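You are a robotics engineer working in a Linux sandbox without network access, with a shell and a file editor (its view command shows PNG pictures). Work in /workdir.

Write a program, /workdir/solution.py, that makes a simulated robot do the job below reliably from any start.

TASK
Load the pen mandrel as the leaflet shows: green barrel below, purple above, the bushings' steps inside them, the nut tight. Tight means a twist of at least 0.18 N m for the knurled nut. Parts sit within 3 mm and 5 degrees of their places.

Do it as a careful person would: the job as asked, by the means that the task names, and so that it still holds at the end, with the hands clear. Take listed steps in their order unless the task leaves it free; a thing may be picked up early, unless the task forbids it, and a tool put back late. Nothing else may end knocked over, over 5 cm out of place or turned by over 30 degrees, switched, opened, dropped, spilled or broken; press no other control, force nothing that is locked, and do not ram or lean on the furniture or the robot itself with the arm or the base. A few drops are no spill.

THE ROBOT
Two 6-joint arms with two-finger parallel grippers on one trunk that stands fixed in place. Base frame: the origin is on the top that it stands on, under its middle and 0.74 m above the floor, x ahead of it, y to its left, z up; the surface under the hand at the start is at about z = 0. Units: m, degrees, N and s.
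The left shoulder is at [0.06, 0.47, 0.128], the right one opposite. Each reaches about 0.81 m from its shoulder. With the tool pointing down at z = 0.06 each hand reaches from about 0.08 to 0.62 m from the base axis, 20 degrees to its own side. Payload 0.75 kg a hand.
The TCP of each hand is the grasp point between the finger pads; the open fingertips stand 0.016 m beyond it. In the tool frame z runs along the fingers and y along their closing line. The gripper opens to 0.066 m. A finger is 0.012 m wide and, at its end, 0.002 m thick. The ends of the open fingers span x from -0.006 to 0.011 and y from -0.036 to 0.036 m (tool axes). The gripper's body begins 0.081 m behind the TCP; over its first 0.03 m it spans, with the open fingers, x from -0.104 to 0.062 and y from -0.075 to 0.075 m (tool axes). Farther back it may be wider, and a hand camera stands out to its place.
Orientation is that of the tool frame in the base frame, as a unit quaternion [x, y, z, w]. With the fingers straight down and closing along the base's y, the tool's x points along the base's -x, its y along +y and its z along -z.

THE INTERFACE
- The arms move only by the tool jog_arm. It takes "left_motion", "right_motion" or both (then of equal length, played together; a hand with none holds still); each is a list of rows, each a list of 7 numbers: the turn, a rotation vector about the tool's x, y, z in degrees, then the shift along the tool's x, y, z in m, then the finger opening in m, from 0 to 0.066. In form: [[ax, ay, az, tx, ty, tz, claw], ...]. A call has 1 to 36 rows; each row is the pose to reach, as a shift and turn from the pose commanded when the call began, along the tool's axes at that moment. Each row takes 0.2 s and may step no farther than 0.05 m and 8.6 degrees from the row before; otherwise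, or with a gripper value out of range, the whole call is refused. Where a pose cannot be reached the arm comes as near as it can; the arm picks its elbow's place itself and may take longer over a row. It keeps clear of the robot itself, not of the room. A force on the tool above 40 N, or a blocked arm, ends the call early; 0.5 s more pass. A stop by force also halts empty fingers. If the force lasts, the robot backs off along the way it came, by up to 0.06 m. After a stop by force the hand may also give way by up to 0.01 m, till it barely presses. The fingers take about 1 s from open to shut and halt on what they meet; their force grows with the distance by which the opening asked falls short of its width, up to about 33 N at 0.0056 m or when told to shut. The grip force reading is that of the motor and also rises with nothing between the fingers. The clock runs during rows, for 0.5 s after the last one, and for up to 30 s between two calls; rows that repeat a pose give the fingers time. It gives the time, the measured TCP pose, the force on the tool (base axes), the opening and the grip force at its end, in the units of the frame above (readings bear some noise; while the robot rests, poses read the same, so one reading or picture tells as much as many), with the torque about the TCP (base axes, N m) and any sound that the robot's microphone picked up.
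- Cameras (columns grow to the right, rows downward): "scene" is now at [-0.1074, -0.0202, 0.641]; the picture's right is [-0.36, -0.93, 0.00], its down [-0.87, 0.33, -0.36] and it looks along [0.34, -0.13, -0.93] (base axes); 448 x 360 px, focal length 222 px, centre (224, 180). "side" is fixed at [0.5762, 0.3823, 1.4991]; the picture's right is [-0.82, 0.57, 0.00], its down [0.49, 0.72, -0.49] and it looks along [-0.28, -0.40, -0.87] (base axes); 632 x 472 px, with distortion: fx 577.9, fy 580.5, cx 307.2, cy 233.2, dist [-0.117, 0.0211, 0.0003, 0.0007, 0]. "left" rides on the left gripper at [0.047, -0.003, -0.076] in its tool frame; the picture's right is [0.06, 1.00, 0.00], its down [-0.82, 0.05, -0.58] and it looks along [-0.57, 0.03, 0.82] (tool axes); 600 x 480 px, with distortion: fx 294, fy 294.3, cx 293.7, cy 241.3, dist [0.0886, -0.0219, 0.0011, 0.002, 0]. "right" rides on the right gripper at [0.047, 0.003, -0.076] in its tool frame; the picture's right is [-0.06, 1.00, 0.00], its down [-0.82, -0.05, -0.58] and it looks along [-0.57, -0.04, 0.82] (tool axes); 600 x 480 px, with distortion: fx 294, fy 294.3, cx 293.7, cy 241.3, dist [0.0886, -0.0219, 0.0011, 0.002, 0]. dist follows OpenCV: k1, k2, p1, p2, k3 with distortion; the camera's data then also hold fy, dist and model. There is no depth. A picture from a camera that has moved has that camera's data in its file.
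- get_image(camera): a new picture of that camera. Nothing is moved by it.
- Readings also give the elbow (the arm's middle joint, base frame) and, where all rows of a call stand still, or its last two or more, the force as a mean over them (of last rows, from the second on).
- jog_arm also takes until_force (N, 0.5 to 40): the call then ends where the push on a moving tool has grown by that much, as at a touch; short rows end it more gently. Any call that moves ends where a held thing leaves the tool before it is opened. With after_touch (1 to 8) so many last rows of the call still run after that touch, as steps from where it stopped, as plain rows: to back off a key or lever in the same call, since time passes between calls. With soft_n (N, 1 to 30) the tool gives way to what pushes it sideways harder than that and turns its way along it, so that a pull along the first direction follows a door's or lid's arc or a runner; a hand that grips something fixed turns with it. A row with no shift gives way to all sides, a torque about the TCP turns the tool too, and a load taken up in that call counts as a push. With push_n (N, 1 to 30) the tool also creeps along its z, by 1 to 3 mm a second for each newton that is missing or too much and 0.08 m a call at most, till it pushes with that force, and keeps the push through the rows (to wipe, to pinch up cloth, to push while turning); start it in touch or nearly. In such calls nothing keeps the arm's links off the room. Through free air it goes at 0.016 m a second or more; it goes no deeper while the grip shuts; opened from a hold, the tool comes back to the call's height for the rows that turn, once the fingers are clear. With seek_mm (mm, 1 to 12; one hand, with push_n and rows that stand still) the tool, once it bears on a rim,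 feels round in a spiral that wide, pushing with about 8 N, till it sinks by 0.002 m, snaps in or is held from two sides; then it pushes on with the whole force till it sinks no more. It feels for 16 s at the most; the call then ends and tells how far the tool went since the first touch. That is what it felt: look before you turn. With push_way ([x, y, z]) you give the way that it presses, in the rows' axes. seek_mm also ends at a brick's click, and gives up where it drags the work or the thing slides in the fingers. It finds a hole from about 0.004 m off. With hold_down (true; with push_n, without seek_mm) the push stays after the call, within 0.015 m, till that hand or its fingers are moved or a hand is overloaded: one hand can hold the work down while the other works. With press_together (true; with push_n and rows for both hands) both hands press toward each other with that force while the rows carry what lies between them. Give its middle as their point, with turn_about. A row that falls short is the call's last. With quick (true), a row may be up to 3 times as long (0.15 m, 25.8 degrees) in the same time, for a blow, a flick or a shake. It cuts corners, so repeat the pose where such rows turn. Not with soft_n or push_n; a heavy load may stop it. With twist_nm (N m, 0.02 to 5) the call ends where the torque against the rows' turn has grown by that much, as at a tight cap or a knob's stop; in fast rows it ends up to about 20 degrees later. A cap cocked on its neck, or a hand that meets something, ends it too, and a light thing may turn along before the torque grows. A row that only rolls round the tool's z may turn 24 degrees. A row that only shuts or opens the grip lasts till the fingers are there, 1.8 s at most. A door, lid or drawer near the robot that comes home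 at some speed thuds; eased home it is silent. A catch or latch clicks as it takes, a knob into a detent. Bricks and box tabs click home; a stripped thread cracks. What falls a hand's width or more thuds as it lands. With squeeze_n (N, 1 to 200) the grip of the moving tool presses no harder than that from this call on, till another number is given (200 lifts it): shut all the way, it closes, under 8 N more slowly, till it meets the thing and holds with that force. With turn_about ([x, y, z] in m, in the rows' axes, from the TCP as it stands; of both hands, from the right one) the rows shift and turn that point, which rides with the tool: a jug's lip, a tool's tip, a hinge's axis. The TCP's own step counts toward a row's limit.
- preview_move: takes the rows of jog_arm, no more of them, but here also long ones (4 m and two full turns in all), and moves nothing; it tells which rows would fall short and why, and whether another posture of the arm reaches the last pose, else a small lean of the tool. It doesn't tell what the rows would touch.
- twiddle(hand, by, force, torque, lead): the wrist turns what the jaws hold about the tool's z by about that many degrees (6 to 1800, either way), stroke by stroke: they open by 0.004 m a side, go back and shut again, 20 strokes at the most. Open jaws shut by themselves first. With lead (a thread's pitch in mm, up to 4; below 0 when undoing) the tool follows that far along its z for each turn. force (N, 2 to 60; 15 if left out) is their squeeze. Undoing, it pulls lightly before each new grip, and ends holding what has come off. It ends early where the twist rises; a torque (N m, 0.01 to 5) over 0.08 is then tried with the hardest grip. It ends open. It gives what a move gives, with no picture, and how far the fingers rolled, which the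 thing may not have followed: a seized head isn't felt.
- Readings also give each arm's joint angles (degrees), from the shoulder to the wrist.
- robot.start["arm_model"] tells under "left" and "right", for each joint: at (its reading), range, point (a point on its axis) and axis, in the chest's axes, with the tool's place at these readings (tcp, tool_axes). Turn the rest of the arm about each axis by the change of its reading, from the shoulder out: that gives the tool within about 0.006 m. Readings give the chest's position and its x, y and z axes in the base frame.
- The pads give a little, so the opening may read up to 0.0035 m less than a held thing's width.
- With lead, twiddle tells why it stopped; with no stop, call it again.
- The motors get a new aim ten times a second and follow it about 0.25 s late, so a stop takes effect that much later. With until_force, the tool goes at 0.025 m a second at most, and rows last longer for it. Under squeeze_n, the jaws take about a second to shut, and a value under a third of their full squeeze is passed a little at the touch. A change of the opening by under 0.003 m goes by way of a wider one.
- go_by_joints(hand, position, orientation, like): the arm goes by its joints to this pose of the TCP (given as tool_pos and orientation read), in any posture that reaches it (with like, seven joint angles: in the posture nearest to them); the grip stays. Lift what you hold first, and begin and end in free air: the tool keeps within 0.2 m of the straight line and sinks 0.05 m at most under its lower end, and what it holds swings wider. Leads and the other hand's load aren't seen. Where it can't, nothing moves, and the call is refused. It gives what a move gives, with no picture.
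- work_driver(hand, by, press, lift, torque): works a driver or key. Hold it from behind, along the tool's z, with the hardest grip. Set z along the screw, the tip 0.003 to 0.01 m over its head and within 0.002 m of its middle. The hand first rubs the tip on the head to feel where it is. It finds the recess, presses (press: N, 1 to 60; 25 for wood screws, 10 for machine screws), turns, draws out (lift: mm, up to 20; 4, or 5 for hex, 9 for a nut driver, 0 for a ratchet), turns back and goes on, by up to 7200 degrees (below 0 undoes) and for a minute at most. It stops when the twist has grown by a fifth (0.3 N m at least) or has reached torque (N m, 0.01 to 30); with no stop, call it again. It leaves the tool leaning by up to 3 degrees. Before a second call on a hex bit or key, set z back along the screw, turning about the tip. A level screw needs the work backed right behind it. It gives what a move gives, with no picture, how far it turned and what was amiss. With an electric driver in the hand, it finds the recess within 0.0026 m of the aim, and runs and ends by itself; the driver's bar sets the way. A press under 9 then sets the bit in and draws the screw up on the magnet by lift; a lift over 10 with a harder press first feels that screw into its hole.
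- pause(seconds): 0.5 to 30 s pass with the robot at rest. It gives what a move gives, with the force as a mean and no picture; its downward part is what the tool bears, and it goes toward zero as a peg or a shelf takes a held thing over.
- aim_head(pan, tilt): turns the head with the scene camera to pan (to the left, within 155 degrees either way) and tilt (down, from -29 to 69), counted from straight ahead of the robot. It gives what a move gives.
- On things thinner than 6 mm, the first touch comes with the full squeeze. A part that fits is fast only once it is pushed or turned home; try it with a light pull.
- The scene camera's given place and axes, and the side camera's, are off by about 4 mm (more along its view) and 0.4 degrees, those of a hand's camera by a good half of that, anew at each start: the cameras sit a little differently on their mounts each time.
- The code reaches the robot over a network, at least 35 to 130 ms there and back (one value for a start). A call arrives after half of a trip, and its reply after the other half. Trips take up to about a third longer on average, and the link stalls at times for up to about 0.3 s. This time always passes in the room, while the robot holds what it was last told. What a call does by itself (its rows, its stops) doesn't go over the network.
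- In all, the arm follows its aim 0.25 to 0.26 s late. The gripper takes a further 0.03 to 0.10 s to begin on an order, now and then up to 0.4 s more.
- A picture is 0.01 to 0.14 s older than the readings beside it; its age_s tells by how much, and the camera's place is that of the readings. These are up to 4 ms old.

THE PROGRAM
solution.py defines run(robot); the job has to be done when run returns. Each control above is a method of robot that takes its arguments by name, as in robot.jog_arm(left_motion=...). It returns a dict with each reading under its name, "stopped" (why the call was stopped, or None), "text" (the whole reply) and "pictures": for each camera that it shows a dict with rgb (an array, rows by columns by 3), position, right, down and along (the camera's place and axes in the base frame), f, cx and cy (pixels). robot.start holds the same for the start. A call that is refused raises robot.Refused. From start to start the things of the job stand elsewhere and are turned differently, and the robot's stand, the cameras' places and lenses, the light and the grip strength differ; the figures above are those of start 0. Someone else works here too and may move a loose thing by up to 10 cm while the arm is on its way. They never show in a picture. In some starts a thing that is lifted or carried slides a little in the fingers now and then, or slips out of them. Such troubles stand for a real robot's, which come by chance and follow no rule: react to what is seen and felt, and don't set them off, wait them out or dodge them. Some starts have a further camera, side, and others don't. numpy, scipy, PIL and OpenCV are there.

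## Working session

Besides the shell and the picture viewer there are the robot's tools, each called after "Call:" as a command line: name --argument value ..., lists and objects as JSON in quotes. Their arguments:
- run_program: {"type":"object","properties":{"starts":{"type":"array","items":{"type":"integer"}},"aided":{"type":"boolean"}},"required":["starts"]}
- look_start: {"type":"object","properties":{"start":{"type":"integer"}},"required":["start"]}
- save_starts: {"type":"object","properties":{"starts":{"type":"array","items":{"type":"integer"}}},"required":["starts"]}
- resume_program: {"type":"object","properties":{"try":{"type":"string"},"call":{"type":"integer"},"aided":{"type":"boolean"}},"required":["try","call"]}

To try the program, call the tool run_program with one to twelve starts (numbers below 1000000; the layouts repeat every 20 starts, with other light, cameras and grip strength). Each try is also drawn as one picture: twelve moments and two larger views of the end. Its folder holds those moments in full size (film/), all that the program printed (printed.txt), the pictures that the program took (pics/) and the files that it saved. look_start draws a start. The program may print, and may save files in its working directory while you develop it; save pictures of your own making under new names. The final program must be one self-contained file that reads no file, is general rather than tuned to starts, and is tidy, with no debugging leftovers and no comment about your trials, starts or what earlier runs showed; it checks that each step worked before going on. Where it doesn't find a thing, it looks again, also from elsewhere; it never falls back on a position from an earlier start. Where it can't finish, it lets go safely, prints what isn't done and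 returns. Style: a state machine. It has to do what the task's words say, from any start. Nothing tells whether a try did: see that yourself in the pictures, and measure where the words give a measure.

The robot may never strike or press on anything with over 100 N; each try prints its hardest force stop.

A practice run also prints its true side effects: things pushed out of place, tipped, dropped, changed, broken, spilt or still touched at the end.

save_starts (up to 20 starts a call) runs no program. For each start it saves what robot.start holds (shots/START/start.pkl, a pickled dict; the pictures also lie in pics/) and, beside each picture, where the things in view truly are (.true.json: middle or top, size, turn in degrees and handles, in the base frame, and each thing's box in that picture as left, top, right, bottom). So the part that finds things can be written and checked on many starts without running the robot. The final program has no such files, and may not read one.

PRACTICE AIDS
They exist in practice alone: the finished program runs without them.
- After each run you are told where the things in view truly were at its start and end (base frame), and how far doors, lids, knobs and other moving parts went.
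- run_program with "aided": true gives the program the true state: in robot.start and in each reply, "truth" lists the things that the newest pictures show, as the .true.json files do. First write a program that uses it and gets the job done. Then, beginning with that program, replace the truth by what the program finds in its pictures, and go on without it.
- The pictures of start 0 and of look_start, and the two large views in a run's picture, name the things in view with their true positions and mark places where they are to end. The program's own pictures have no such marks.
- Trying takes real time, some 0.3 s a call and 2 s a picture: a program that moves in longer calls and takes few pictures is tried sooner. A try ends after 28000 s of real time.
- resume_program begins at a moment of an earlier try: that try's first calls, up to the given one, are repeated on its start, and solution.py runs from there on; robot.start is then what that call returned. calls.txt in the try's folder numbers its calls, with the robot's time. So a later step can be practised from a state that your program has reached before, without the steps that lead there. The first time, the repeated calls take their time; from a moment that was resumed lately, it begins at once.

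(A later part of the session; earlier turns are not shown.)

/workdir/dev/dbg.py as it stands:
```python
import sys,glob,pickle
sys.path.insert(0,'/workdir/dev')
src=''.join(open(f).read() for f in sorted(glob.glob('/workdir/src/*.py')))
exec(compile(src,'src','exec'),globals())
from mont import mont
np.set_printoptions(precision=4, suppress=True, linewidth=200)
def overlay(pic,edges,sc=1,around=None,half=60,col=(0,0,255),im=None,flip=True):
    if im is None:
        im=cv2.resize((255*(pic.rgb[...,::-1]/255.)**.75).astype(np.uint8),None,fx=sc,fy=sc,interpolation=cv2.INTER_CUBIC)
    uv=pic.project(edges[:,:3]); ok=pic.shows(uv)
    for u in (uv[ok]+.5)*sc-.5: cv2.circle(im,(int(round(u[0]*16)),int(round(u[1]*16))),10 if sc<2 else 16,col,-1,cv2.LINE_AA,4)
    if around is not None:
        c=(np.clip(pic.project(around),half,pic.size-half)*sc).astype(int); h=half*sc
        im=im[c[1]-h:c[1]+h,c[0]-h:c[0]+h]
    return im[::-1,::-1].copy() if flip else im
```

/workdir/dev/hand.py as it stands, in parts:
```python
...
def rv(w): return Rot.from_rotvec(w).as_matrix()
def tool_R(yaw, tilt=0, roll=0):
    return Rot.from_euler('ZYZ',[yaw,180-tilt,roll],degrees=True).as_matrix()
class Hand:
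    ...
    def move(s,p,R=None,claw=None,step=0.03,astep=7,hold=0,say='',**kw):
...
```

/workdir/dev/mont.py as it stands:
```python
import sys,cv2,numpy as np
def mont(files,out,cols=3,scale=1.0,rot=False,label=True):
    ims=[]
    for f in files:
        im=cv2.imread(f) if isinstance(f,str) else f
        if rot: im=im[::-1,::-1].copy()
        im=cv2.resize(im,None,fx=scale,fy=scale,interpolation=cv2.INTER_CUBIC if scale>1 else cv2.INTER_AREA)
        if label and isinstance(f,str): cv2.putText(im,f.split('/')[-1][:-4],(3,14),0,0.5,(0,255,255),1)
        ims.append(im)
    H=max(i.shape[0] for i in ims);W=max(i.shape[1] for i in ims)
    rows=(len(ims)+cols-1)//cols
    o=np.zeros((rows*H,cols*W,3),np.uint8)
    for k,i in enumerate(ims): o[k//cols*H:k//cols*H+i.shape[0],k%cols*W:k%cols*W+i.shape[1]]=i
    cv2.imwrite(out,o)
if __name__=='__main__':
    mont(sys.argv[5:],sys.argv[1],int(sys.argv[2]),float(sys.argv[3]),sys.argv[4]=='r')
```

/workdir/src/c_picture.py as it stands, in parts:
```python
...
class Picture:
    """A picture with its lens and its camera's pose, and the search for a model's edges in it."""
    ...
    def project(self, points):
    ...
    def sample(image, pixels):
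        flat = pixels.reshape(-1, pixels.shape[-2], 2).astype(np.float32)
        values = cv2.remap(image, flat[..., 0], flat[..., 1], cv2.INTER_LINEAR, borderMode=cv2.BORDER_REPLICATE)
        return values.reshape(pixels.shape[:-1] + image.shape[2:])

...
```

View /workdir/view/a.png

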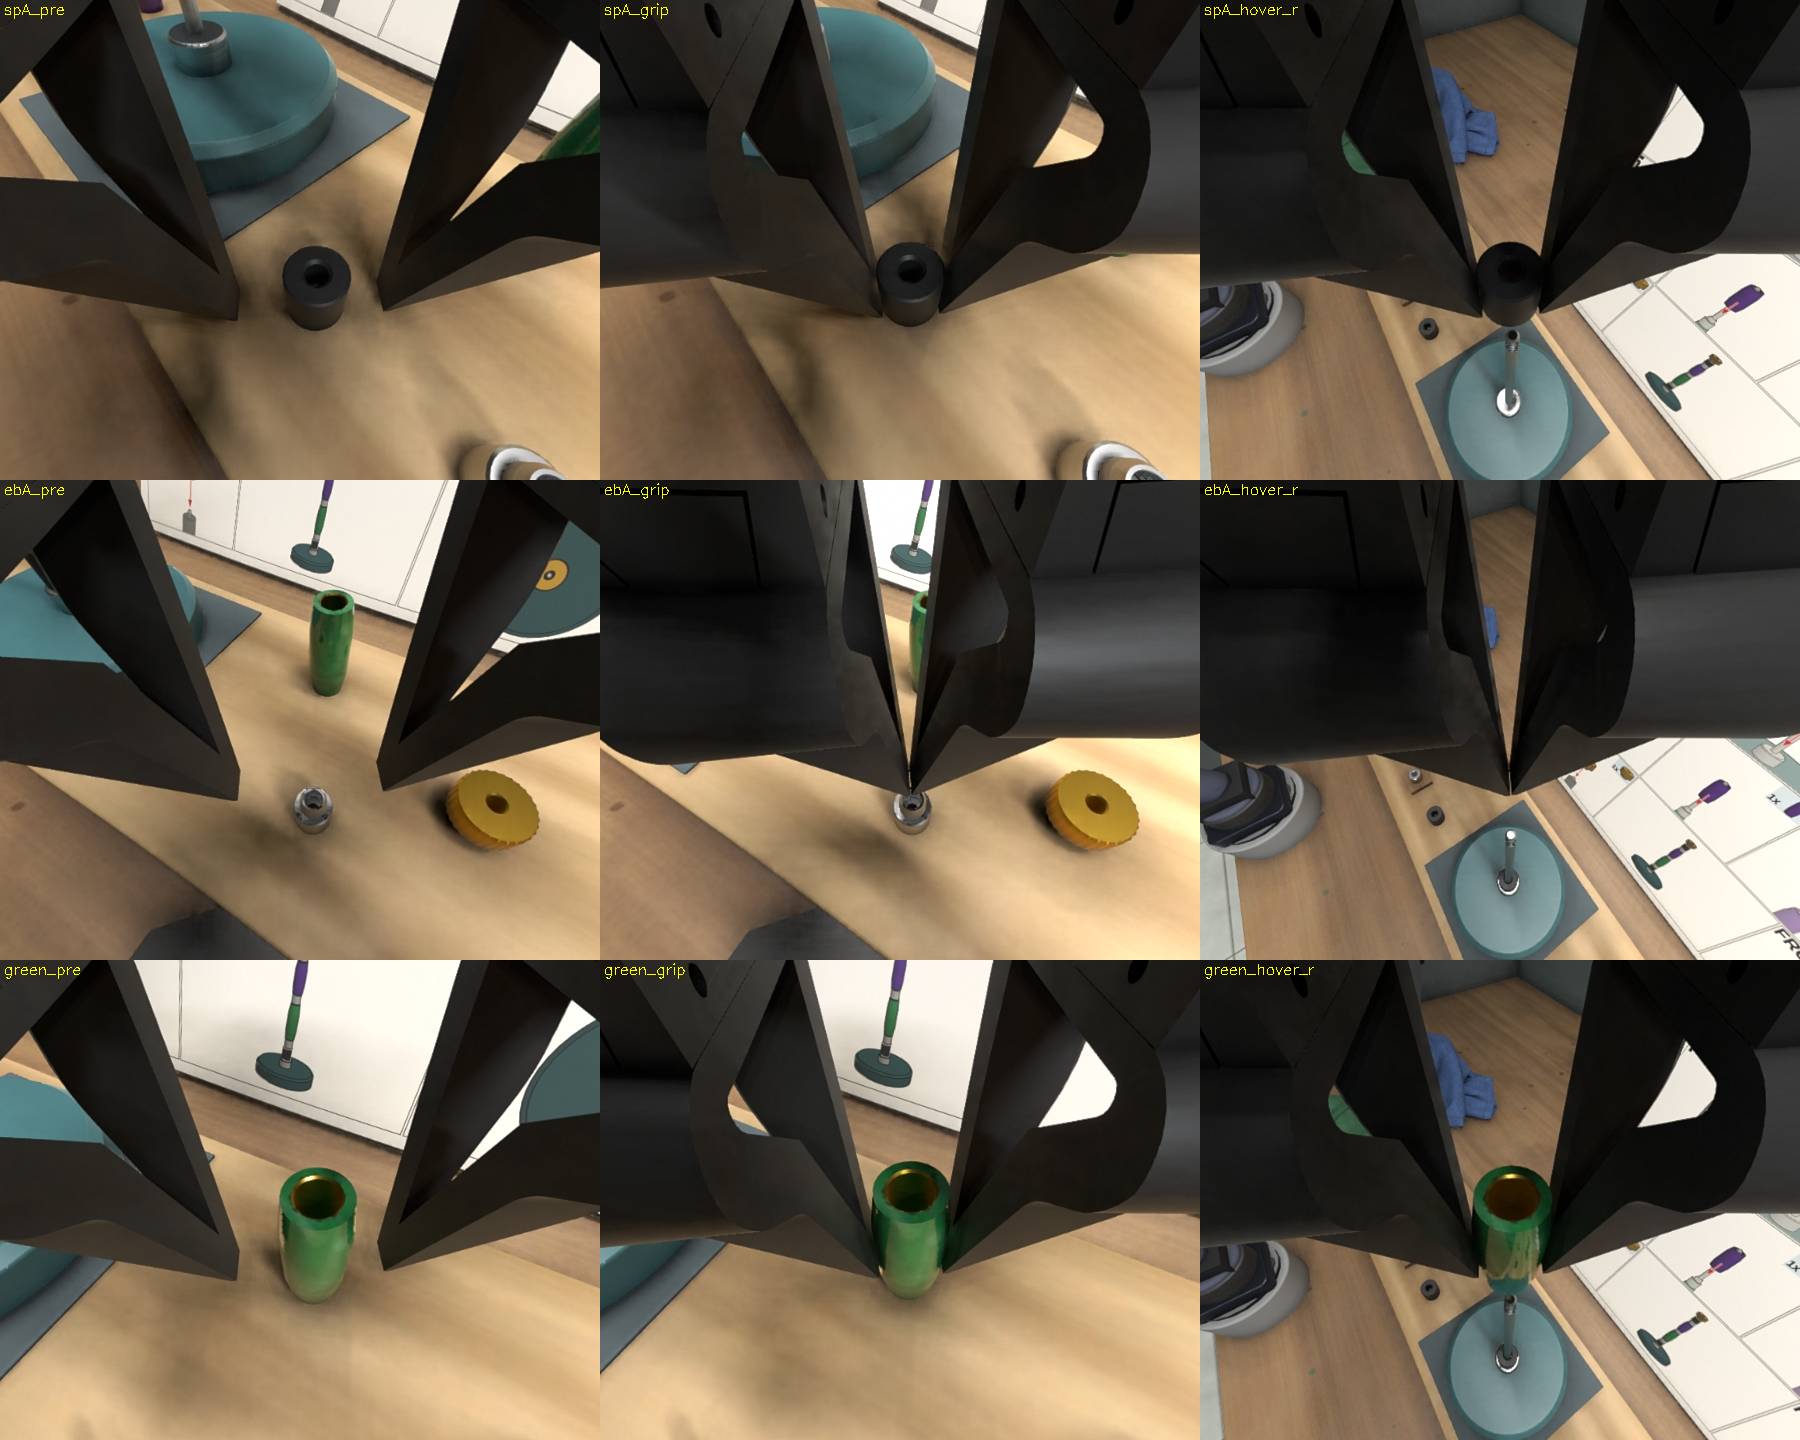

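View /workdir/view/b.png

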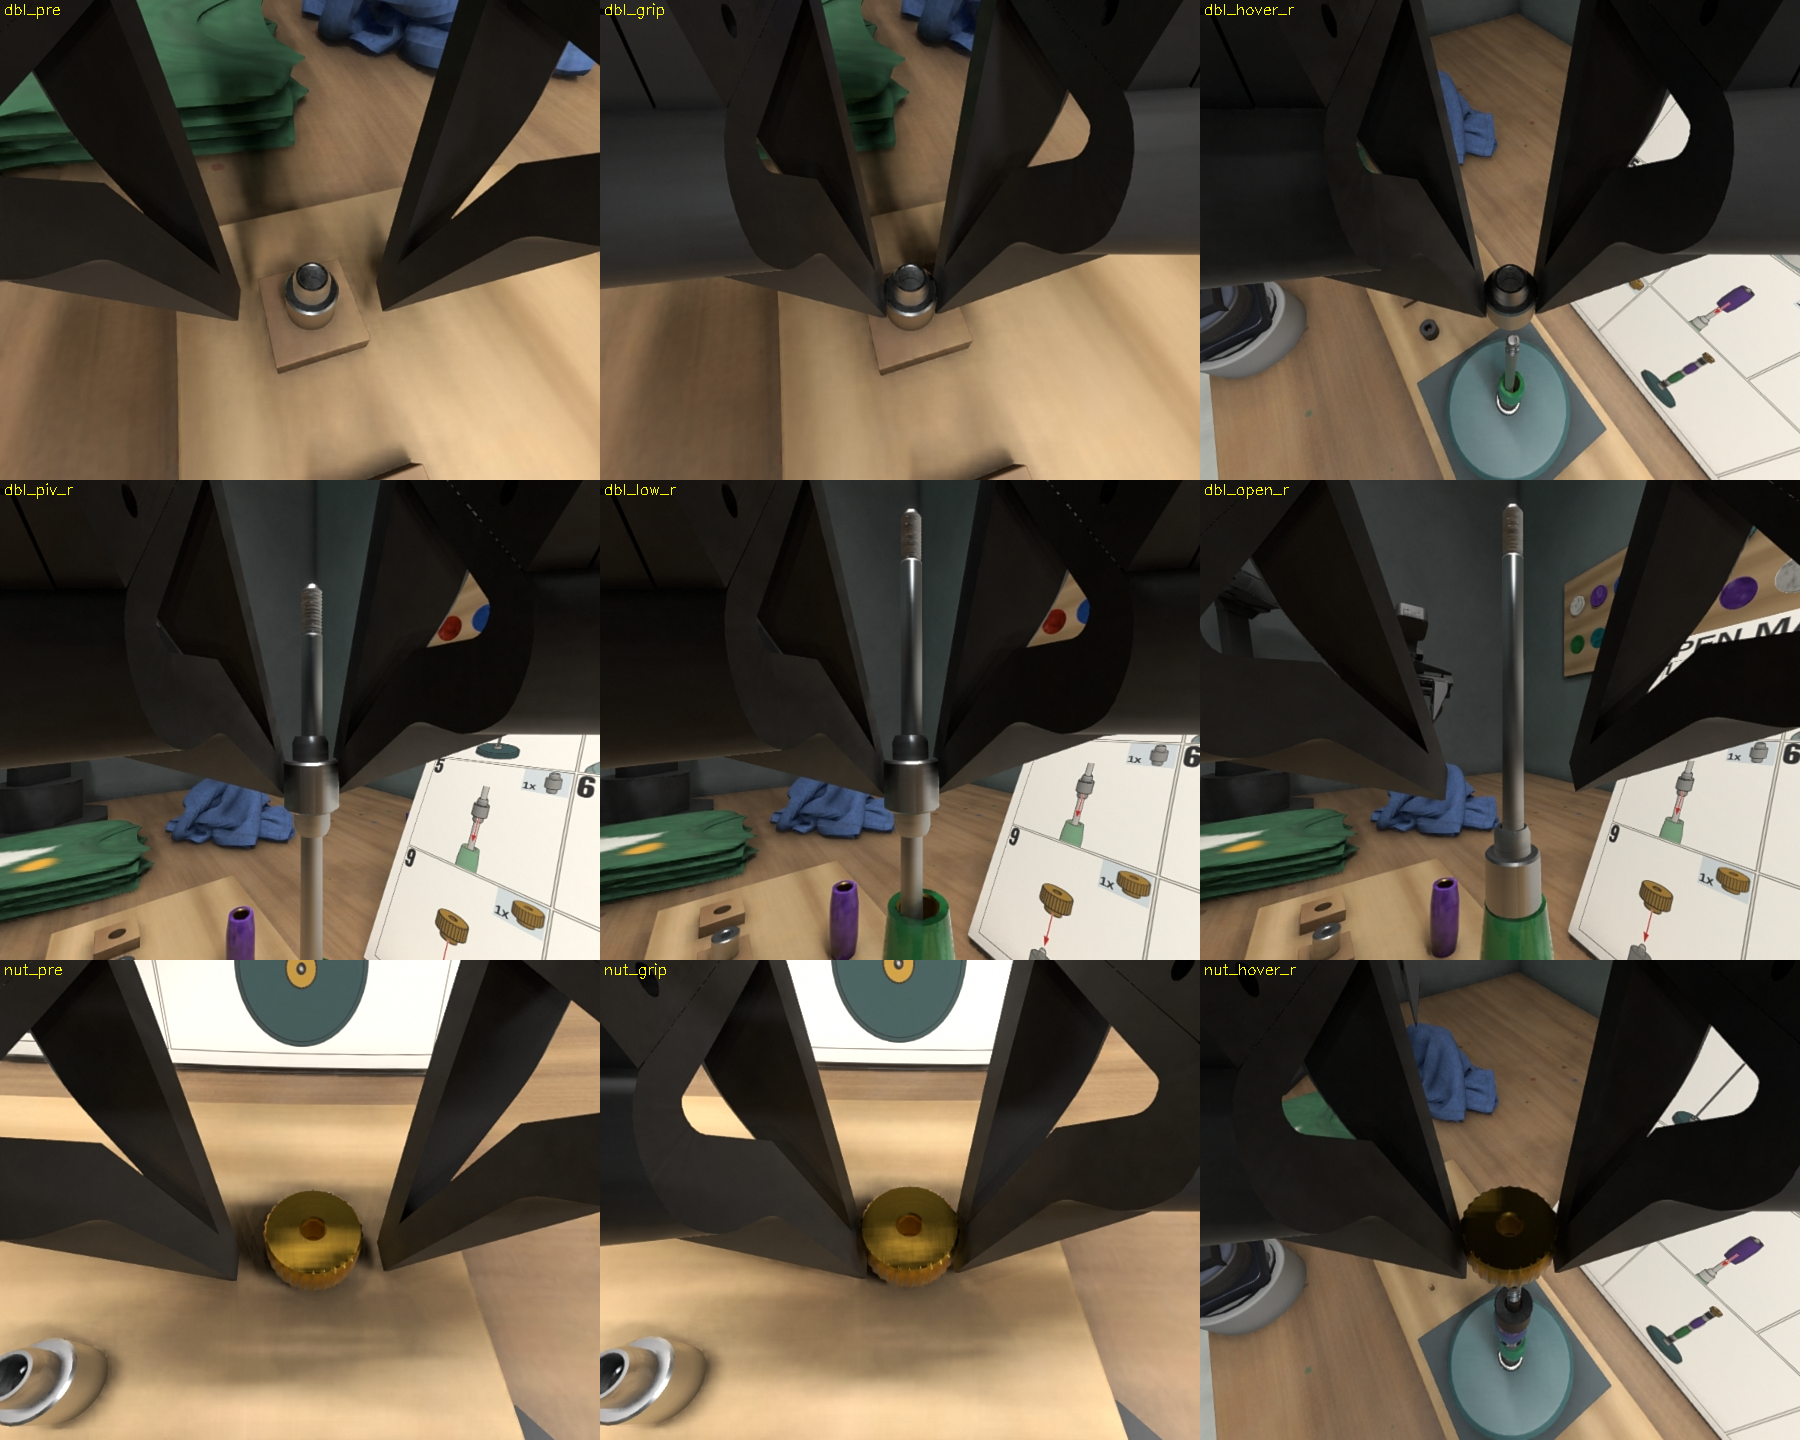

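```bash
cd /workdir/runs/006_start0 && tail -3 calls.txt | cut -c1-200; wc -l calls.txt; grep -v "truth" printed.txt | cut -c1-220 | sed -n 1,75p; grep "truth" printed.txt | grep -i "mandrel\|stand" | awk 'NR%6==0' | cut -c1-200; ls -la --time-style=full-iso solution.py log.pkl
```

```text
328 365.9 s jog_arm
329 366.0 s get_image
330 366.2 s get_image
330 calls.txt
left t 4.7 p [0.2672 0.1348 0.197 ] err [-2.8  4.8 -3. ] rot [ 1.1 -0.6  0.3] f [-5.4  2.8 -2.4] w 0.0661 0.0 
== spA
down(1) t 15.5 p [ 0.1668 -0.337   0.0336] err [-0.   0.7 -0.4] rot [ 0.  0. -0.] f [0.  0.2 4.3] w 0.0451 0.0 
grip t 19.6 p [ 0.1671 -0.3379  0.0324] err [ 0.3 -0.3 -1.6] rot [-0.3  0.2 -0. ] f [0.5 0.6 4.6] w 0.0176 9.5 
lift t 22.8 p [ 0.165  -0.3391  0.2958] err [-1.9 -1.4 -4.2] rot [-0.5  0.2 -1. ] f [-1.9 -2.7 -4.9] w 0.0176 9.8 
hover(2) t 26.2 p [ 0.2023 -0.2267  0.286 ] err [0.6 1.  0.6] rot [ 0.2 -0.2  0.5] f [-0.9  0.4  0. ] w 0.0176 9.0 
near(4) t 31.2 p [ 0.2016 -0.228   0.2602] err [-0.1 -0.3  0.9] rot [ 0.2  0.1 -0.1] f [ 0.3  0.2 -4.5] w 0.0176 9.6 
in t 32.9 p [ 0.2021 -0.2275  0.255 ] err [0.4 0.3 7.6] rot [ 0.7 -0.2 -0.4] f [3.2 2.1 7.2] w 0.0176 9.8 
in t 34.1 p [ 0.2021 -0.2286  0.2443] err [ 0.4 -0.9  8.9] rot [ 0.9 -0.4 -0.5] f [ 0.6 -1.   4.4] w 0.0176 9.7 
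in t 35.9 p [ 0.2027 -0.2281  0.1997] err [ 1.  -0.4  9.7] rot [ 1.1 -0.6 -0.4] f [ 0.  -1.3  4.9] w 0.0181 4.0 
piv t 37.0 p [ 0.2023 -0.2288  0.1952] err [ 1.  -0.2  4.9] rot [-0.1 -0.3 -0.4] f [2.  2.1 2.3] w 0.018 3.9 
piv t 40.2 p [ 0.2004 -0.2312  0.1952] err [0.7 0.1 4.7] rot [-0.8 -1.8 -1.1] f [2.  1.4 3. ] w 0.0181 4.4 
piv t 43.3 p [ 0.1989 -0.2338  0.1943] err [ 0.6 -0.   4.9] rot [-0.7 -2.4 -2.6] f [3.4 2.1 2.3] w 0.0181 3.9 
low t 46.8 p [ 0.201  -0.2311  0.0826] err [2.7 2.7 8.8] rot [-0.3 -2.4 -1.2] f [ 0.3 -2.7  5.7] w 0.0181 4.0 
open t 49.4 p [ 0.2007 -0.2311  0.0822] err [2.5 2.7 8.4] rot [-0.4 -2.5 -1.1] f [0.  0.8 2. ] w 0.0399 0.1 
up t 52.2 p [ 0.1957 -0.2332  0.2706] err [-2.6  0.5  0.6] rot [-0.9 -2.9 -2.1] f [ 0.7  2.4 -4.7] w 0.0399 0.2 
== ebA
down(9) t 72.7 p [ 0.1671 -0.3983  0.0729] err [-0.4  0.1 38.9] rot [ 0.   0.5 -0.2] f [-1.7 -0.1  1.1] w 0.0449 0.1 ["right hand out of reach, approached as far as the arm can: row 1 (row 1: the arm would meet the robot
grip t 77.3 p [ 0.1674 -0.3985  0.0727] err [-0.1 -0.1 38.7] rot [ 0.2  0.3 -0. ] f [0.9 1.2 1.1] w 0.0008 0.0 
lift t 80.6 p [ 0.168  -0.3983  0.3361] err [ 0.5  0.  36.1] rot [-0.1  0.5 -0.8] f [-1.5 -0.8 -5. ] w 0.0008 0.1 
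hover(2) t 84.3 p [ 0.2018 -0.2278  0.3252] err [ 0.7 -0.2 -0.5] rot [-0.3  0.2  0.4] f [3.8 6.  4.6] w 0.0008 0.1 
near(9) t 94.5 p [ 0.2015 -0.2283  0.299 ] err [ 0.4 -0.8 -0.7] rot [ 0.2 -0.1 -0.3] f [2.3 6.5 2.6] w 0.0008 0.1 
in t 96.2 p [ 0.2017 -0.2277  0.2877] err [ 0.6 -0.2 -0. ] rot [ 0.1 -0.  -0.3] f [4.4 5.1 4.4] w 0.0008 0.0 
in t 97.6 p [ 0.2016 -0.2283  0.2754] err [ 0.5 -0.8 -0.3] rot [ 0.1 -0.  -0.2] f [3.8 6.8 5. ] w 0.0008 0.1 
in t 99.7 p [ 0.2006 -0.23    0.2541] err [-0.5 -2.4 64.1] rot [ 3.7 -2.  -0.4] f [-1.7 -2.9 -2.6] w 0.0008 0.0 ['stops so far: 1, the hardest at 51 N', 'stopped in row 7 (right hand): the force on the tool passed its li
piv t 100.5 p [ 0.2008 -0.2299  0.2544] err [ 0.7  0.9 -0. ] rot [-0.8  0.3 -0.1] f [3.5 4.4 6.3] w 0.0008 0.0 ['stops so far: 1, the hardest at 51 N']
piv t 103.7 p [ 0.1985 -0.2335  0.2555] err [-0.1  0.   1. ] rot [-1.2 -1.1 -0.6] f [1.9 0.3 5.8] w 0.0008 0.1 ['stops so far: 1, the hardest at 51 N']
piv t 106.8 p [ 0.1968 -0.2349  0.2547] err [-0.4  1.   1.4] rot [-2.  -2.1 -1.5] f [2.  3.3 3.9] w 0.0008 0.0 ['stops so far: 1, the hardest at 51 N']
low t 109.0 p [ 0.1974 -0.2268  0.2501] err [ 0.2  9.1 52.1] rot [ 4.4 -5.7 -0.2] f [-0.7 -1.4 -3.4] w 0.0007 0.1 ['stops so far: 2, the hardest at 51 N', 'stopped in row 6 (right hand): the force on the tool passed its 
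open t 111.8 p [ 0.1968 -0.2263  0.2504] err [-0.6  0.5  0.3] rot [0.  0.  0.1] f [-1.8 -1.9 -1.8] w 0.0404 0.1 ['stops so far: 2, the hardest at 51 N']
up t 113.0 p [ 0.198  -0.227   0.2676] err [ 0.6 -0.2 -2.4] rot [-0.2  0.2 -0.2] f [ 0.   1.7 -4.3] w 0.0404 0.0 ['stops so far: 2, the hardest at 51 N']
== green
down(1) t 123.2 p [ 0.2382 -0.368   0.0504] err [0.6 0.5 0.4] rot [-0.  -0.2  0.1] f [ 0.1 -0.3  2. ] w 0.0454 0.1 ['stops so far: 2, the hardest at 51 N']
grip t 127.2 p [ 0.2373 -0.3691  0.049 ] err [-0.3 -0.5 -1. ] rot [-0.1  0.1  0. ] f [2.8 2.  5.1] w 0.0199 10.0 ['stops so far: 2, the hardest at 51 N']
lift t 130.6 p [ 0.2383 -0.3703  0.2963] err [ 0.7 -1.8 -3.7] rot [-0.4  0.1 -0.8] f [-4.4 -1.4 -5.4] w 0.0199 10.6 ['stops so far: 2, the hardest at 51 N']
hover(7) t 138.2 p [ 0.2015 -0.2291  0.3012] err [-0.1 -1.  -0.9] rot [-0.3 -0.2 -0. ] f [3.1 3.9 0.8] w 0.0199 9.5 ['stops so far: 2, the hardest at 51 N']
near(0) t 139.8 p [ 0.2016 -0.2279  0.2775] err [0.1 0.2 1.4] rot [ 0.1 -0.2  0.3] f [2.8 5.8 2.7] w 0.0199 9.9 ['stops so far: 2, the hardest at 51 N']
in t 141.4 p [ 0.2015 -0.2279  0.2646] err [-0.   0.2  0.5] rot [-0.1 -0.3  0.3] f [4.4 6.  4.5] w 0.0199 9.7 ['stops so far: 2, the hardest at 51 N']
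in t 143.4 p [ 0.2017 -0.2273  0.2534] err [0.1 0.7 1.3] rot [ 0.2 -0.4  0.3] f [4.2 5.3 4.1] w 0.0198 10.0 ['stops so far: 2, the hardest at 51 N']
in t 145.6 p [ 0.2016 -0.2274  0.1939] err [0.1 0.7 3.9] rot [ 1.1 -0.8  0.5] f [0.  0.4 2.7] w 0.0201 4.2 ['stops so far: 2, the hardest at 51 N']
piv t 146.8 p [ 0.2017 -0.2284  0.1905] err [0.7 0.5 0.3] rot [-0.1 -0.5  0.6] f [4.1 5.  2.1] w 0.0196 3.5 ['stops so far: 2, the hardest at 51 N']
piv t 149.9 p [ 0.1991 -0.2316  0.1926] err [-0.5 -0.1  2.3] rot [-0.9 -2.   0. ] f [2.5 4.2 2.9] w 0.0196 3.2 ['stops so far: 2, the hardest at 51 N']
piv t 153.1 p [ 0.1975 -0.2341  0.1914] err [-0.7 -0.1  2.4] rot [-1.4 -2.8 -1.6] f [2.1 3.3 2.3] w 0.0197 3.0 ['stops so far: 2, the hardest at 51 N']
low t 155.8 p [ 0.2001 -0.2331  0.1297] err [1.9 0.8 6.7] rot [-0.3 -3.  -0.8] f [-1.1  0.7  1.7] w 0.0197 2.6 ['stops so far: 2, the hardest at 51 N']
open t 158.2 p [ 0.1999 -0.2333  0.1293] err [1.8 0.6 6.3] rot [-0.4 -3.2 -0.8] f [0.4 0.8 1.5] w 0.0399 0.1 ['stops so far: 2, the hardest at 51 N']
up t 160.2 p [ 0.1917 -0.2325  0.2685] err [-6.4  1.5 -1.5] rot [-1.  -3.1 -1.5] f [ 1.7  0.6 -3.5] w 0.0399 0.1 ['stops so far: 2, the hardest at 51 N']
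== dbl
down(9) t 184.2 p [0.1669 0.0035 0.0436] err [1.2 0.6 0.6] rot [-0.  -0.2 -0.1] f [ 0.  -3.4 -1. ] w 0.0446 0.0 ['stops so far: 2, the hardest at 51 N']
grip t 188.4 p [0.1665 0.004  0.044 ] err [0.9 1.1 1. ] rot [ 0.  -0.2 -0.4] f [-0.5 -2.5  0.3] w 0.0151 9.8 ['stops so far: 2, the hardest at 51 N']
lift t 191.7 p [0.1652 0.0023 0.2925] err [-0.5 -0.6 -7.5] rot [-0.6 -0.8 -1.3] f [ 0.7  0.6 -3.7] w 0.0151 9.9 ['stops so far: 2, the hardest at 51 N']
hover(5) t 198.2 p [ 0.2022 -0.2264  0.294 ] err [-0.4  0.2 -1.1] rot [-0.3 -0.1 -0. ] f [-0.2 -2.4 -3.8] w 0.0151 9.2 ['stops so far: 2, the hardest at 51 N']
near(1) t 200.6 p [ 0.2023 -0.2262  0.2694] err [-0.4  0.4  0.3] rot [-0.1 -0.1  0.1] f [2.8 6.6 4.9] w 0.0151 10.2 ['stops so far: 2, the hardest at 51 N']
in t 202.2 p [ 0.2027 -0.2267  0.2579] err [ 0.  -0.1  0.8] rot [-0.1 -0.1  0.1] f [4.2 6.1 2.7] w 0.0151 9.4 ['stops so far: 2, the hardest at 51 N']
in t 203.5 p [ 0.2027 -0.227   0.2497] err [ 0.1 -0.4  4.6] rot [ 0.7 -0.6  0.1] f [3.  4.3 9.4] w 0.0152 10.3 ['stops so far: 2, the hardest at 51 N']
in t 205.5 p [ 0.2028 -0.2274  0.1959] err [ 0.1 -0.8  5.9] rot [ 0.8 -0.7  0.1] f [0.2 0.6 3.1] w 0.0155 4.0 ['stops so far: 2, the hardest at 51 N']
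piv t 206.6 p [ 0.2029 -0.2281  0.192 ] err [ 0.7 -0.6  1.5] rot [-0.3 -0.2  0.4] f [3.4 4.2 2.5] w 0.0155 3.0 ['stops so far: 2, the hardest at 51 N']
piv t 209.7 p [ 0.2007 -0.2309  0.1929] err [ 0.1 -0.6  1.7] rot [-0.9 -1.5 -0.2] f [2.2 3.3 1.7] w 0.0154 3.3 ['stops so far: 2, the hardest at 51 N']
piv t 213.0 p [ 0.1991 -0.2332  0.1921] err [ 0.2 -0.   1.6] rot [-1.2 -2.7 -2. ] f [3.7 2.6 3.2] w 0.0155 3.9 ['stops so far: 2, the hardest at 51 N']
low t 214.6 p [ 0.199  -0.2332  0.1711] err [ 0.1 -0.   7.5] rot [-0.5 -3.1 -1.1] f [-0.3 -0.8  3.8] w 0.0152 3.0 ['stops so far: 2, the hardest at 51 N']
open t 217.2 p [ 0.1983 -0.2336  0.1696] err [-0.7 -0.4  6. ] rot [-0.6 -2.9 -1.1] f [-0.2 -0.3  0.6] w 0.0401 0.1 ['stops so far: 2, the hardest at 51 N']
up t 218.8 p [ 0.1944 -0.2313  0.2714] err [-4.5  1.8  1.4] rot [-0.8 -3.1 -1.5] f [-0.4 -2.9 -4.2] w 0.0401 0.0 ['stops so far: 2, the hardest at 51 N']
== purple
down(9) t 235.7 p [ 0.2371 -0.0862  0.0458] err [0.8 1.1 0.8] rot [ 0.1 -0.2 -0.1] f [ 4.1  8.5 -2.5] w 0.0453 0.1 ['stops so far: 2, the hardest at 51 N']
grip t 239.7 p [ 0.2369 -0.0871  0.0464] err [0.7 0.2 1.4] rot [-0.  -0.2 -0.1] f [2.6 5.6 0. ] w 0.02 10.7 ['stops so far: 2, the hardest at 51 N']
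lift t 243.5 p [ 0.2351 -0.0887  0.2959] err [-1.2 -1.4 -4.1] rot [-0.5 -0.5 -1. ] f [ 1.8  1.2 -4.7] w 0.02 9.6 ['stops so far: 2, the hardest at 51 N']
hover(3) t 248.2 p [ 0.2032 -0.2265  0.2991] err [ 0.9  0.7 -0.3] rot [-0.3  0.1 -0. ] f [-1.9 -5.5 -6.3] w 0.0198 10.1 ['stops so far: 2, the hardest at 51 N']
near(4) t 253.2 p [ 0.2019 -0.2269  0.2749] err [-0.4  0.3  1.5] rot [ 0.3 -0.3  0.3] f [-2.2 -4.3 -4.3] w 0.0198 9.4 ['stops so far: 2, the hardest at 51 N']
in t 255.3 p [ 0.2031 -0.2263  0.2645] err [0.8 1.  3.1] rot [ 0.3 -0.2  0.4] f [1.3 3.5 1.3] w 0.0198 10.1 ['stops so far: 2, the hardest at 51 N']
in t 257.1 p [ 0.2033 -0.2259  0.2526] err [1.  1.4 3.2] rot [ 0.3 -0.2  0.4] f [1.6 2.9 2.8] w 0.0192 9.6 ['stops so far: 2, the hardest at 51 N']
low t 260.1 p [ 0.2039 -0.2255  0.1917] err [1.6 1.8 6.3] rot [ 0.7 -0.4  0.5] f [ 0.  -0.8  3.2] w 0.0192 9.9 ['stops so far: 2, the hardest at 51 N']
open t 262.5 p [ 0.204  -0.2251  0.191 ] err [1.7 2.2 5.6] rot [ 0.7 -0.4  0.5] f [ 0.1 -1.6  2.5] w 0.0405 0.0 ['stops so far: 2, the hardest at 51 N']
up t 263.9 p [ 0.2028 -0.2272  0.2747] err [ 0.5  0.  -0.3] rot [ 0.1 -0.   0.3] f [-1.2 -1.  -3.7] w 0.0405 0.0 ['stops so far: 2, the hardest at 51 N']
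== ebB
down(9) t 278.6 p [ 0.165  -0.0576  0.0429] err [-0.8 -0.5 -0.1] rot [-0.2  0.   0.3] f [-0.9 -0.1 -2.2] w 0.0452 0.0 ['stops so far: 2, the hardest at 51 N']
grip t 283.0 p [ 0.1668 -0.0563  0.0434] err [1.  0.8 0.4] rot [ 0.2 -0.1  0.1] f [-0.2 -2.   0.7] w 0.0154 9.4 ['stops so far: 2, the hardest at 51 N']
    truth mandrel stand [0.2, -0.23, 0.126] tilt 0 [0.016, 0.237] yaw -90.0
    truth mandrel stand [0.2, -0.23, 0.126] tilt 0 [0.016, 0.237] yaw -90.0
    truth mandrel stand [0.2, -0.23, 0.126] tilt 0 [0.016, 0.237] yaw -90.0
    truth mandrel stand [0.2, -0.23, 0.126] tilt 0 [0.016, 0.237] yaw -90.0
    truth mandrel stand [0.2, -0.23, 0.126] tilt 0 [0.016, 0.237] yaw -90.0
-rw-r--r-- 1 agent agent 52310030 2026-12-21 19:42:34.429604761 +0000 log.pkl
-rw-r--r-- 1 agent agent     6469 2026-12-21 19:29:12.763865236 +0000 solution.py
```

```bash
cd /workdir && python3 -c "
import json;d=json.load(open('shots/0/pics/000_scene.true.json'))
for t in (d if isinstance(d,list) else d.get('things',d)): print(t)
" | cut -c1-330; python3 -c "
import pickle;s=pickle.load(open('/workdir/shots/0/start.pkl','rb'));print(s.keys());print(s['arm_model']['right'])"
```

```text
{'name': 'black spacer', 'centre': [0.165, -0.12, 0.024], 'size': [0.019, 0.018, 0.02], 'yaw': 90.0, 'tilt': 0, 'foot_top_z': [0.014, 0.034], 'box': [220, 158, 226, 166]}
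{'name': 'end bushing', 'centre': [0.165, -0.4, 0.025], 'size': [0.016, 0.015, 0.021], 'yaw': 90.0, 'tilt': 0, 'foot_top_z': [0.014, 0.035], 'box': [301, 131, 307, 138]}
{'name': 'green pen barrel', 'centre': [0.235, -0.37, 0.041], 'size': [0.021, 0.02, 0.054], 'yaw': 90.0, 'tilt': 0, 'foot_top_z': [0.014, 0.068], 'box': [283, 109, 293, 124]}
{'name': 'double bushing', 'centre': [0.165, 0.0, 0.03], 'size': [0.016, 0.015, 0.028], 'yaw': 90.0, 'tilt': 0, 'foot_top_z': [0.016, 0.044]}
{'name': 'purple pen barrel', 'centre': [0.235, -0.09, 0.036], 'size': [0.021, 0.02, 0.044], 'yaw': 90.0, 'tilt': 0, 'foot_top_z': [0.014, 0.058], 'box': [203, 138, 210, 151]}
{'name': 'end bushing', 'centre': [0.165, -0.06, 0.027], 'size': [0.016, 0.015, 0.021], 'yaw': 90.0, 'tilt': 180, 'foot_top_z': [0.016, 0.037]}
{'name': 'black spacer', 'centre': [0.165, -0.34, 0.024], 'size': [0.019, 0.018, 0.02], 'yaw': 90.0, 'tilt': 0, 'foot_top_z': [0.014, 0.034], 'box': [284, 136, 291, 144]}
{'name': 'knurled nut', 'centre': [0.2, -0.46, 0.023], 'size': [0.028, 0.027, 0.018], 'yaw': -90.0, 'tilt': 0, 'foot_top_z': [0.014, 0.032], 'box': [311, 116, 320, 125]}
{'name': 'mandrel leaflet', 'centre': [0.423, -0.329, 0.133], 'size': [0.42, 0.193, 0.265], 'yaw': -91.0, 'tilt': 0, 'foot_top_z': [0.0, 0.265], 'box': [179, 0, 321, 124]}
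{'name': 'blue t-shirt', 'centre': [0.342, 0.233, 0.031], 'corners': [[0.242, 0.283, 0.004], [0.393, 0.114, 0.01], [0.442, 0.187, 0.002], [0.272, 0.329, 0.007]], 'top_z': 0.109, 'box': [63, 119, 134, 186]}
{'name': 'red t-shirt', 'centre': [0.668, -0.323, 0.031], 'corners': [[0.568, -0.277, 0.002], [0.738, -0.419, 0.007], [0.768, -0.373, 0.004], [0.617, -0.204, 0.01]], 'top_z': 0.109}
{'name': 'mandrel stand', 'centre': [0.2, -0.23, 0.126], 'size': [0.12, 0.12, 0.221], 'yaw': -90.0, 'tilt': 0, 'foot_top_z': [0.016, 0.237], 'box': [233, 93, 271, 160]}
{'name': 'mandrel parts board', 'centre': [0.2, -0.23, 0.013], 'size': [0.56, 0.16, 0.025], 'yaw': -90.0, 'tilt': 0, 'foot_top_z': [0.0, 0.025], 'box': [161, 101, 334, 196]}
{'name': 'folded green t-shirt', 'centre': [0.095, 0.195, 0.031], 'size': [0.189, 0.229, 0.021], 'yaw': -89.0, 'tilt': 0, 'foot_top_z': [0.021, 0.042], 'box': [86, 179, 166, 269]}
{'name': 'folded green t-shirt', 'centre': [0.105, 0.199, 0.01], 'size': [0.189, 0.229, 0.021], 'yaw': -91.0, 'tilt': 0, 'foot_top_z': [-0.002, 0.022]}
dict_keys(['stopped', 'text', 'time', 'left_tool_pos', 'left_orientation', 'left_ft_force', 'left_ft_torque', 'left_opening', 'left_grasp_force', 'left_joint angles', 'left_elbow', 'right_tool_pos', 'right_orientation', 'right_ft_force', 'right_ft_torque', 'right_opening', 'right_grasp_force', 'right_joint angles', 'right_elbow', 'chest position', 'chest axes', 'head pan, tilt', 'pictures', 'arm_model'])
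{'at': [0.14, -3.77, 0.0, 99.13, -0.13, 85.47, 0.14], 'range': [[-175.0, 175.0], [-104.0, 70.0], [0.0, 0.0], [2.0, 178.0], [-175.0, 175.0], [-105.0, 126.0], [-175.0, 175.0]], 'point': [[0.06, -0.47, -0.048], [0.06, -0.47, 0.0], [0.06, -0.47, 0.0], [0.0997, -0.4699, 0.3033], [0.2988, -0.4694, 0.2846], [0.3984, -0.4692, 0.2753], [0.3969, -0.4694, 0.1706]], 'axis': [[0.0, 0.0, 1.0], [-0.0024, 1.0, 0.0], [0.0, 0.0, 0.0], [-0.0024, 1.0, 0.0], [0.9956, 0.0024, -0.0934], [-0.0026, 1.0, -0.0023], [-0.0144, -0.0023, -0.9999]], 'slides': [False, False, False, False, False, False, False], 'tcp': [0.3956, -0.4697, 0.0756], 'tool_axes': [[-0.9999, 0.0008, 0.0136], [0.0007, 1.0, -0.0023], [-0.0136, -0.0023, -0.9999]]}
```

```bash
cd /workdir && cat > dev/t9.py <<'E'
from dbg import *
for s in range(20):
    st=pickle.load(open(f'/workdir/shots/{s}/start.pkl','rb')); P=Picture(st['pictures']['scene'])
    L=np.log(P.rgb.astype(np.float32)+6); C=np.dstack([L[...,0]-L[...,1],L[...,2]-L[...,1],L[...,1]])
    def med(pts): return np.median(P.sample(C,P.project(np.array(pts))[None])[0],0).round(2)
    a=np.linspace(0,6.28,20); disc=[[.2+.035*np.cos(t),-.23+.035*np.sin(t),.038] for t in a]
    board=[[.2,y,.014] for y in list(np.linspace(-.43,-.32,8))+list(np.linspace(-.14,.03,8))]
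    mat=[[.2+i*.058,-.23+j*.058,.016] for i in(-1,) for j in (-1,1)]
    print(s,'disc',med(disc),'board',med(board),'mat',med(mat),'all',np.median(C.reshape(-1,3),0).round(2), st['head pan, tilt'])
E
cd dev && python3 t9.py; cat ../runs/006_start0/pics/013_right.json; head -20 ../runs/006_start0/calls.txt
```

```text
0 disc [-0.3   0.04  5.04] board [ 0.16 -0.27  5.22] mat [ 0.   -0.06  4.7 ] all [ 0.   -0.04  4.86] [-21.0, 68.8]
1 disc [-0.24 -0.01  4.98] board [ 0.19 -0.3   5.15] mat [ 0.09 -0.17  4.6 ] all [ 0.04 -0.07  4.61] [-28.7, 54.6]
2 disc [-0.29  0.02  4.82] board [ 0.17 -0.3   4.96] mat [-0.09 -0.    4.44] all [ 0.   -0.06  4.45] [-26.3, 52.8]
3 disc [-0.22  0.03  4.95] board [ 0.22 -0.27  5.11] mat [ 0.07 -0.08  4.54] all [ 0.06 -0.05  4.66] [-31.6, 53.3]
4 disc [-0.25 -0.02  5.08] board [ 0.21 -0.33  5.21] mat [-0.02 -0.05  4.71] all [ 0.03 -0.08  4.76] [-32.2, 68.8]
5 disc [-0.28 -0.01  4.82] board [ 0.18 -0.33  4.99] mat [-0.09 -0.    4.51] all [ 0.02 -0.08  4.58] [-22.4, 64.2]
6 disc [-0.35  0.1   4.77] board [ 0.11 -0.22  4.96] mat [-0.08  0.03  4.44] all [-0.07  0.02  4.43] [-21.8, 64.1]
7 disc [-0.23  0.01  4.83] board [ 0.22 -0.31  4.99] mat [-0.03 -0.01  4.51] all [ 0.06 -0.07  4.54] [-32.6, 56.1]
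8 disc [-0.32  0.03  5.05] board [ 0.15 -0.27  5.18] mat [-0.12  0.02  4.74] all [-0.03 -0.04  4.66] [-42.9, 56.7]
9 disc [-0.31  0.02  4.77] board [ 0.16 -0.3   4.93] mat [-0.11  0.02  4.43] all [ 0.01 -0.07  4.47] [-20.9, 53.6]
10 disc [-0.28  0.07  4.89] board [ 0.19 -0.25  5.06] mat [-0.06  0.06  4.55] all [ 0.01 -0.01  4.69] [-44.5, 68.8]
11 disc [-0.26  0.02  5.11] board [ 0.19 -0.26  5.26] mat [-0.03 -0.    4.81] all [ 0.03 -0.05  4.9 ] [-35.4, 68.6]
12 disc [-0.29  0.03  5.01] board [ 0.18 -0.27  5.14] mat [-0.09  0.04  4.69] all [ 0.01 -0.03  4.91] [-47.5, 67.8]
13 disc [-0.27 -0.01  4.89] board [ 0.17 -0.32  5.07] mat [-0.01 -0.08  4.46] all [ 0.01 -0.08  4.5 ] [-25.9, 59.5]
14 disc [-0.25 -0.04  5.  ] board [ 0.19 -0.34  5.13] mat [-0.04 -0.06  4.67] all [ 0.03 -0.11  4.53] [-15.8, 55.2]
15 disc [-0.34  0.07  4.98] board [ 0.11 -0.24  5.11] mat [-0.12  0.04  4.62] all [-0.05 -0.01  4.57] [-21.0, 50.4]
16 disc [-0.28  0.03  4.62] board [ 0.21 -0.29  4.81] mat [-0.03 -0.01  4.25] all [ 0.01 -0.04  4.36] [-21.9, 68.8]
17 disc [-0.31  0.04  4.95] board [ 0.15 -0.27  5.09] mat [-0.1   0.04  4.62] all [-0.02 -0.03  4.74] [-44.7, 65.1]
18 disc [-0.29  0.02  4.97] board [ 0.17 -0.3   5.13] mat [-0.06 -0.01  4.64] all [ 0.   -0.05  4.83] [-47.3, 68.3]
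19 disc [-0.28 -0.01  4.7 ] board [ 0.19 -0.34  4.87] mat [-0.03 -0.05  4.36] all [ 0.02 -0.09  4.51] [-45.5, 68.5]
{"position": [0.1303, -0.3688, 0.1081], "right": [-0.6807, 0.7325, 0.0136], "down": [0.6078, 0.5542, 0.5687], "along": [0.4091, 0.3954, -0.8224], "f": 294.0, "cx": 293.7, "cy": 241.3, "fy": 294.3, "dist": [0.0886, -0.0219, 0.0011, 0.002, 0], "model": "radial", "age_s": 0.027}1 2.6 s jog_arm
2 4.7 s jog_arm
3 6.3 s jog_arm
4 8.4 s jog_arm
5 10.4 s jog_arm
6 11.3 s jog_arm
7 12.2 s jog_arm
8 13.0 s jog_arm
9 14.7 s jog_arm
10 15.5 s jog_arm
11 15.7 s get_image
12 19.6 s jog_arm
13 19.7 s get_image
14 21.2 s jog_arm
15 22.8 s jog_arm
16 24.4 s jog_arm
17 25.4 s jog_arm
18 26.2 s jog_arm
19 26.4 s get_image
20 27.9 s jog_arm
```

```bash
cd /workdir && cat > dev/logwrap.py <<'E'


# ---- dev logging
import pickle as _pickle
class _Log:
    def __init__(s, robot, replay=None):
        s._r = robot; s.Refused = robot.Refused; s.start = robot.start; s.calls = []; s.replay = replay or []
        if replay: s.start = replay.pop(0)[2]
        s.calls.append(('start', {}, s._pack(s.start)))
    @staticmethod
    def _pack(r):
        r = dict(r)
        if r.get('pictures'):
            r['pictures'] = {c: dict(p, rgb=cv2.imencode('.png', p['rgb'])[1]) for c, p in r['pictures'].items() if c in ('right', 'scene')}
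        return r
    def __getattr__(s, name):
        def call(**kw):
            if s.replay:
                n, _, r = s.replay.pop(0)
                assert n == name, (n, name)
            else:
                try: r = getattr(s._r, name)(**kw)
                except s.Refused as e:
                    s.calls.append((name, kw, dict(refused=str(e)))); raise
            s.calls.append((name, kw, s._pack(r)))
            if 'refused' in r: raise s.Refused(r['refused'])
            return r
        return call
def _load(path):
    L = _pickle.load(open(path, 'rb'))
    for n, kw, r in L:
        for p in (r.get('pictures') or {}).values(): p['rgb'] = cv2.imdecode(p['rgb'], 1)
    return L
_run = run
_LOG = None
def run(robot):
    global _LOG
    _LOG = _Log(robot, _load(_RESUME[0])[:_RESUME[1] + 1] if _RESUME else None)
    try: _run(_LOG)
    finally: _pickle.dump(_LOG.calls, open('log.pkl', 'wb'))
_RESUME = None
E
cat > dev/e7.py <<'E'
def run(robot):
    log=[]
    A=Hand(robot,'right',log)
    pic=lambda: robot.get_image(camera='right')
    def ok(p,R):
        d=A.cR.T@(np.array(p)-A.cp); w=Rot.from_matrix(A.cR.T@R).as_rotvec(degrees=True)
        t=robot.preview_move(right_motion=[[float(x) for x in (*w,*d,.045)]])['text']
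        return 'every row is in reach' in t
    A.move([0.3,-0.45,0.29],step=.045)
    rod=np.array([.2,-.23,0])
    for yaw in (-20,60,140):
        A.move(rod+[0,0,.29],tool_R(yaw),step=.045,astep=8); pic()
    A.move([.2,-.08,.29],tool_R(40),step=.045,astep=8); A.move([.2,-.07,.17],tool_R(0),step=.045,astep=8); pic()
    for x,y,z in ((.165,0,.085),(.165,-.06,.085),(.165,-.12,.08),(.235,-.09,.095)):
        A.move([x,y,z],tool_R(np.degrees(np.arctan2(y+.47,x-.06))),step=.03); pic()
    A.move([.2,-.1,.28],tool_R(60),step=.045)
    A.move(rod+[0,0,.275],tool_R(60),step=.045); pic()
    rs=np.random.default_rng(int(robot.start['pictures']['scene']['f']*100))
    for i in range(16):
        A.move(rod+[0,0,.275]+rs.normal(size=3)*.004,rv(rs.normal(size=3)*.015)@tool_R(60))
    h=np.array([.5,.866,0])
    A.move(rod-.03*h+[0,0,.28],tool_R(60,55),astep=8); 
    for z in (.19,.10):
        A.move(rod-.03*h+[0,0,z],tool_R(60,55)); pic()
    A.move(rod-.03*h+[0,0,.28],tool_R(60,55),step=.045)
    A.move([.2,-.39,.28],tool_R(0),step=.045,astep=8); A.move([.2,-.39,.17],step=.045); pic()
    for yaw in (-90,-60,-30,0,34,60,90,120,150):
        print(yaw,[l for l in (0,-5,-10,-15,-20) if ok([.167,-.398,.028],tool_R(yaw,l))] if robot.start['head pan, tilt'][0]==-28.7 else '')
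    for x,y,z in ((.165,-.34,.08),(.235,-.37,.1),(.165,-.4,.08),(.2,-.46,.08)):
        A.move([x,y,z],tool_R(np.degrees(np.arctan2(y+.47,x-.06))),step=.03); pic()
E
cat dev/hand.py dev/e7.py dev/logwrap.py > solution.py
```

```text
(no output)
```

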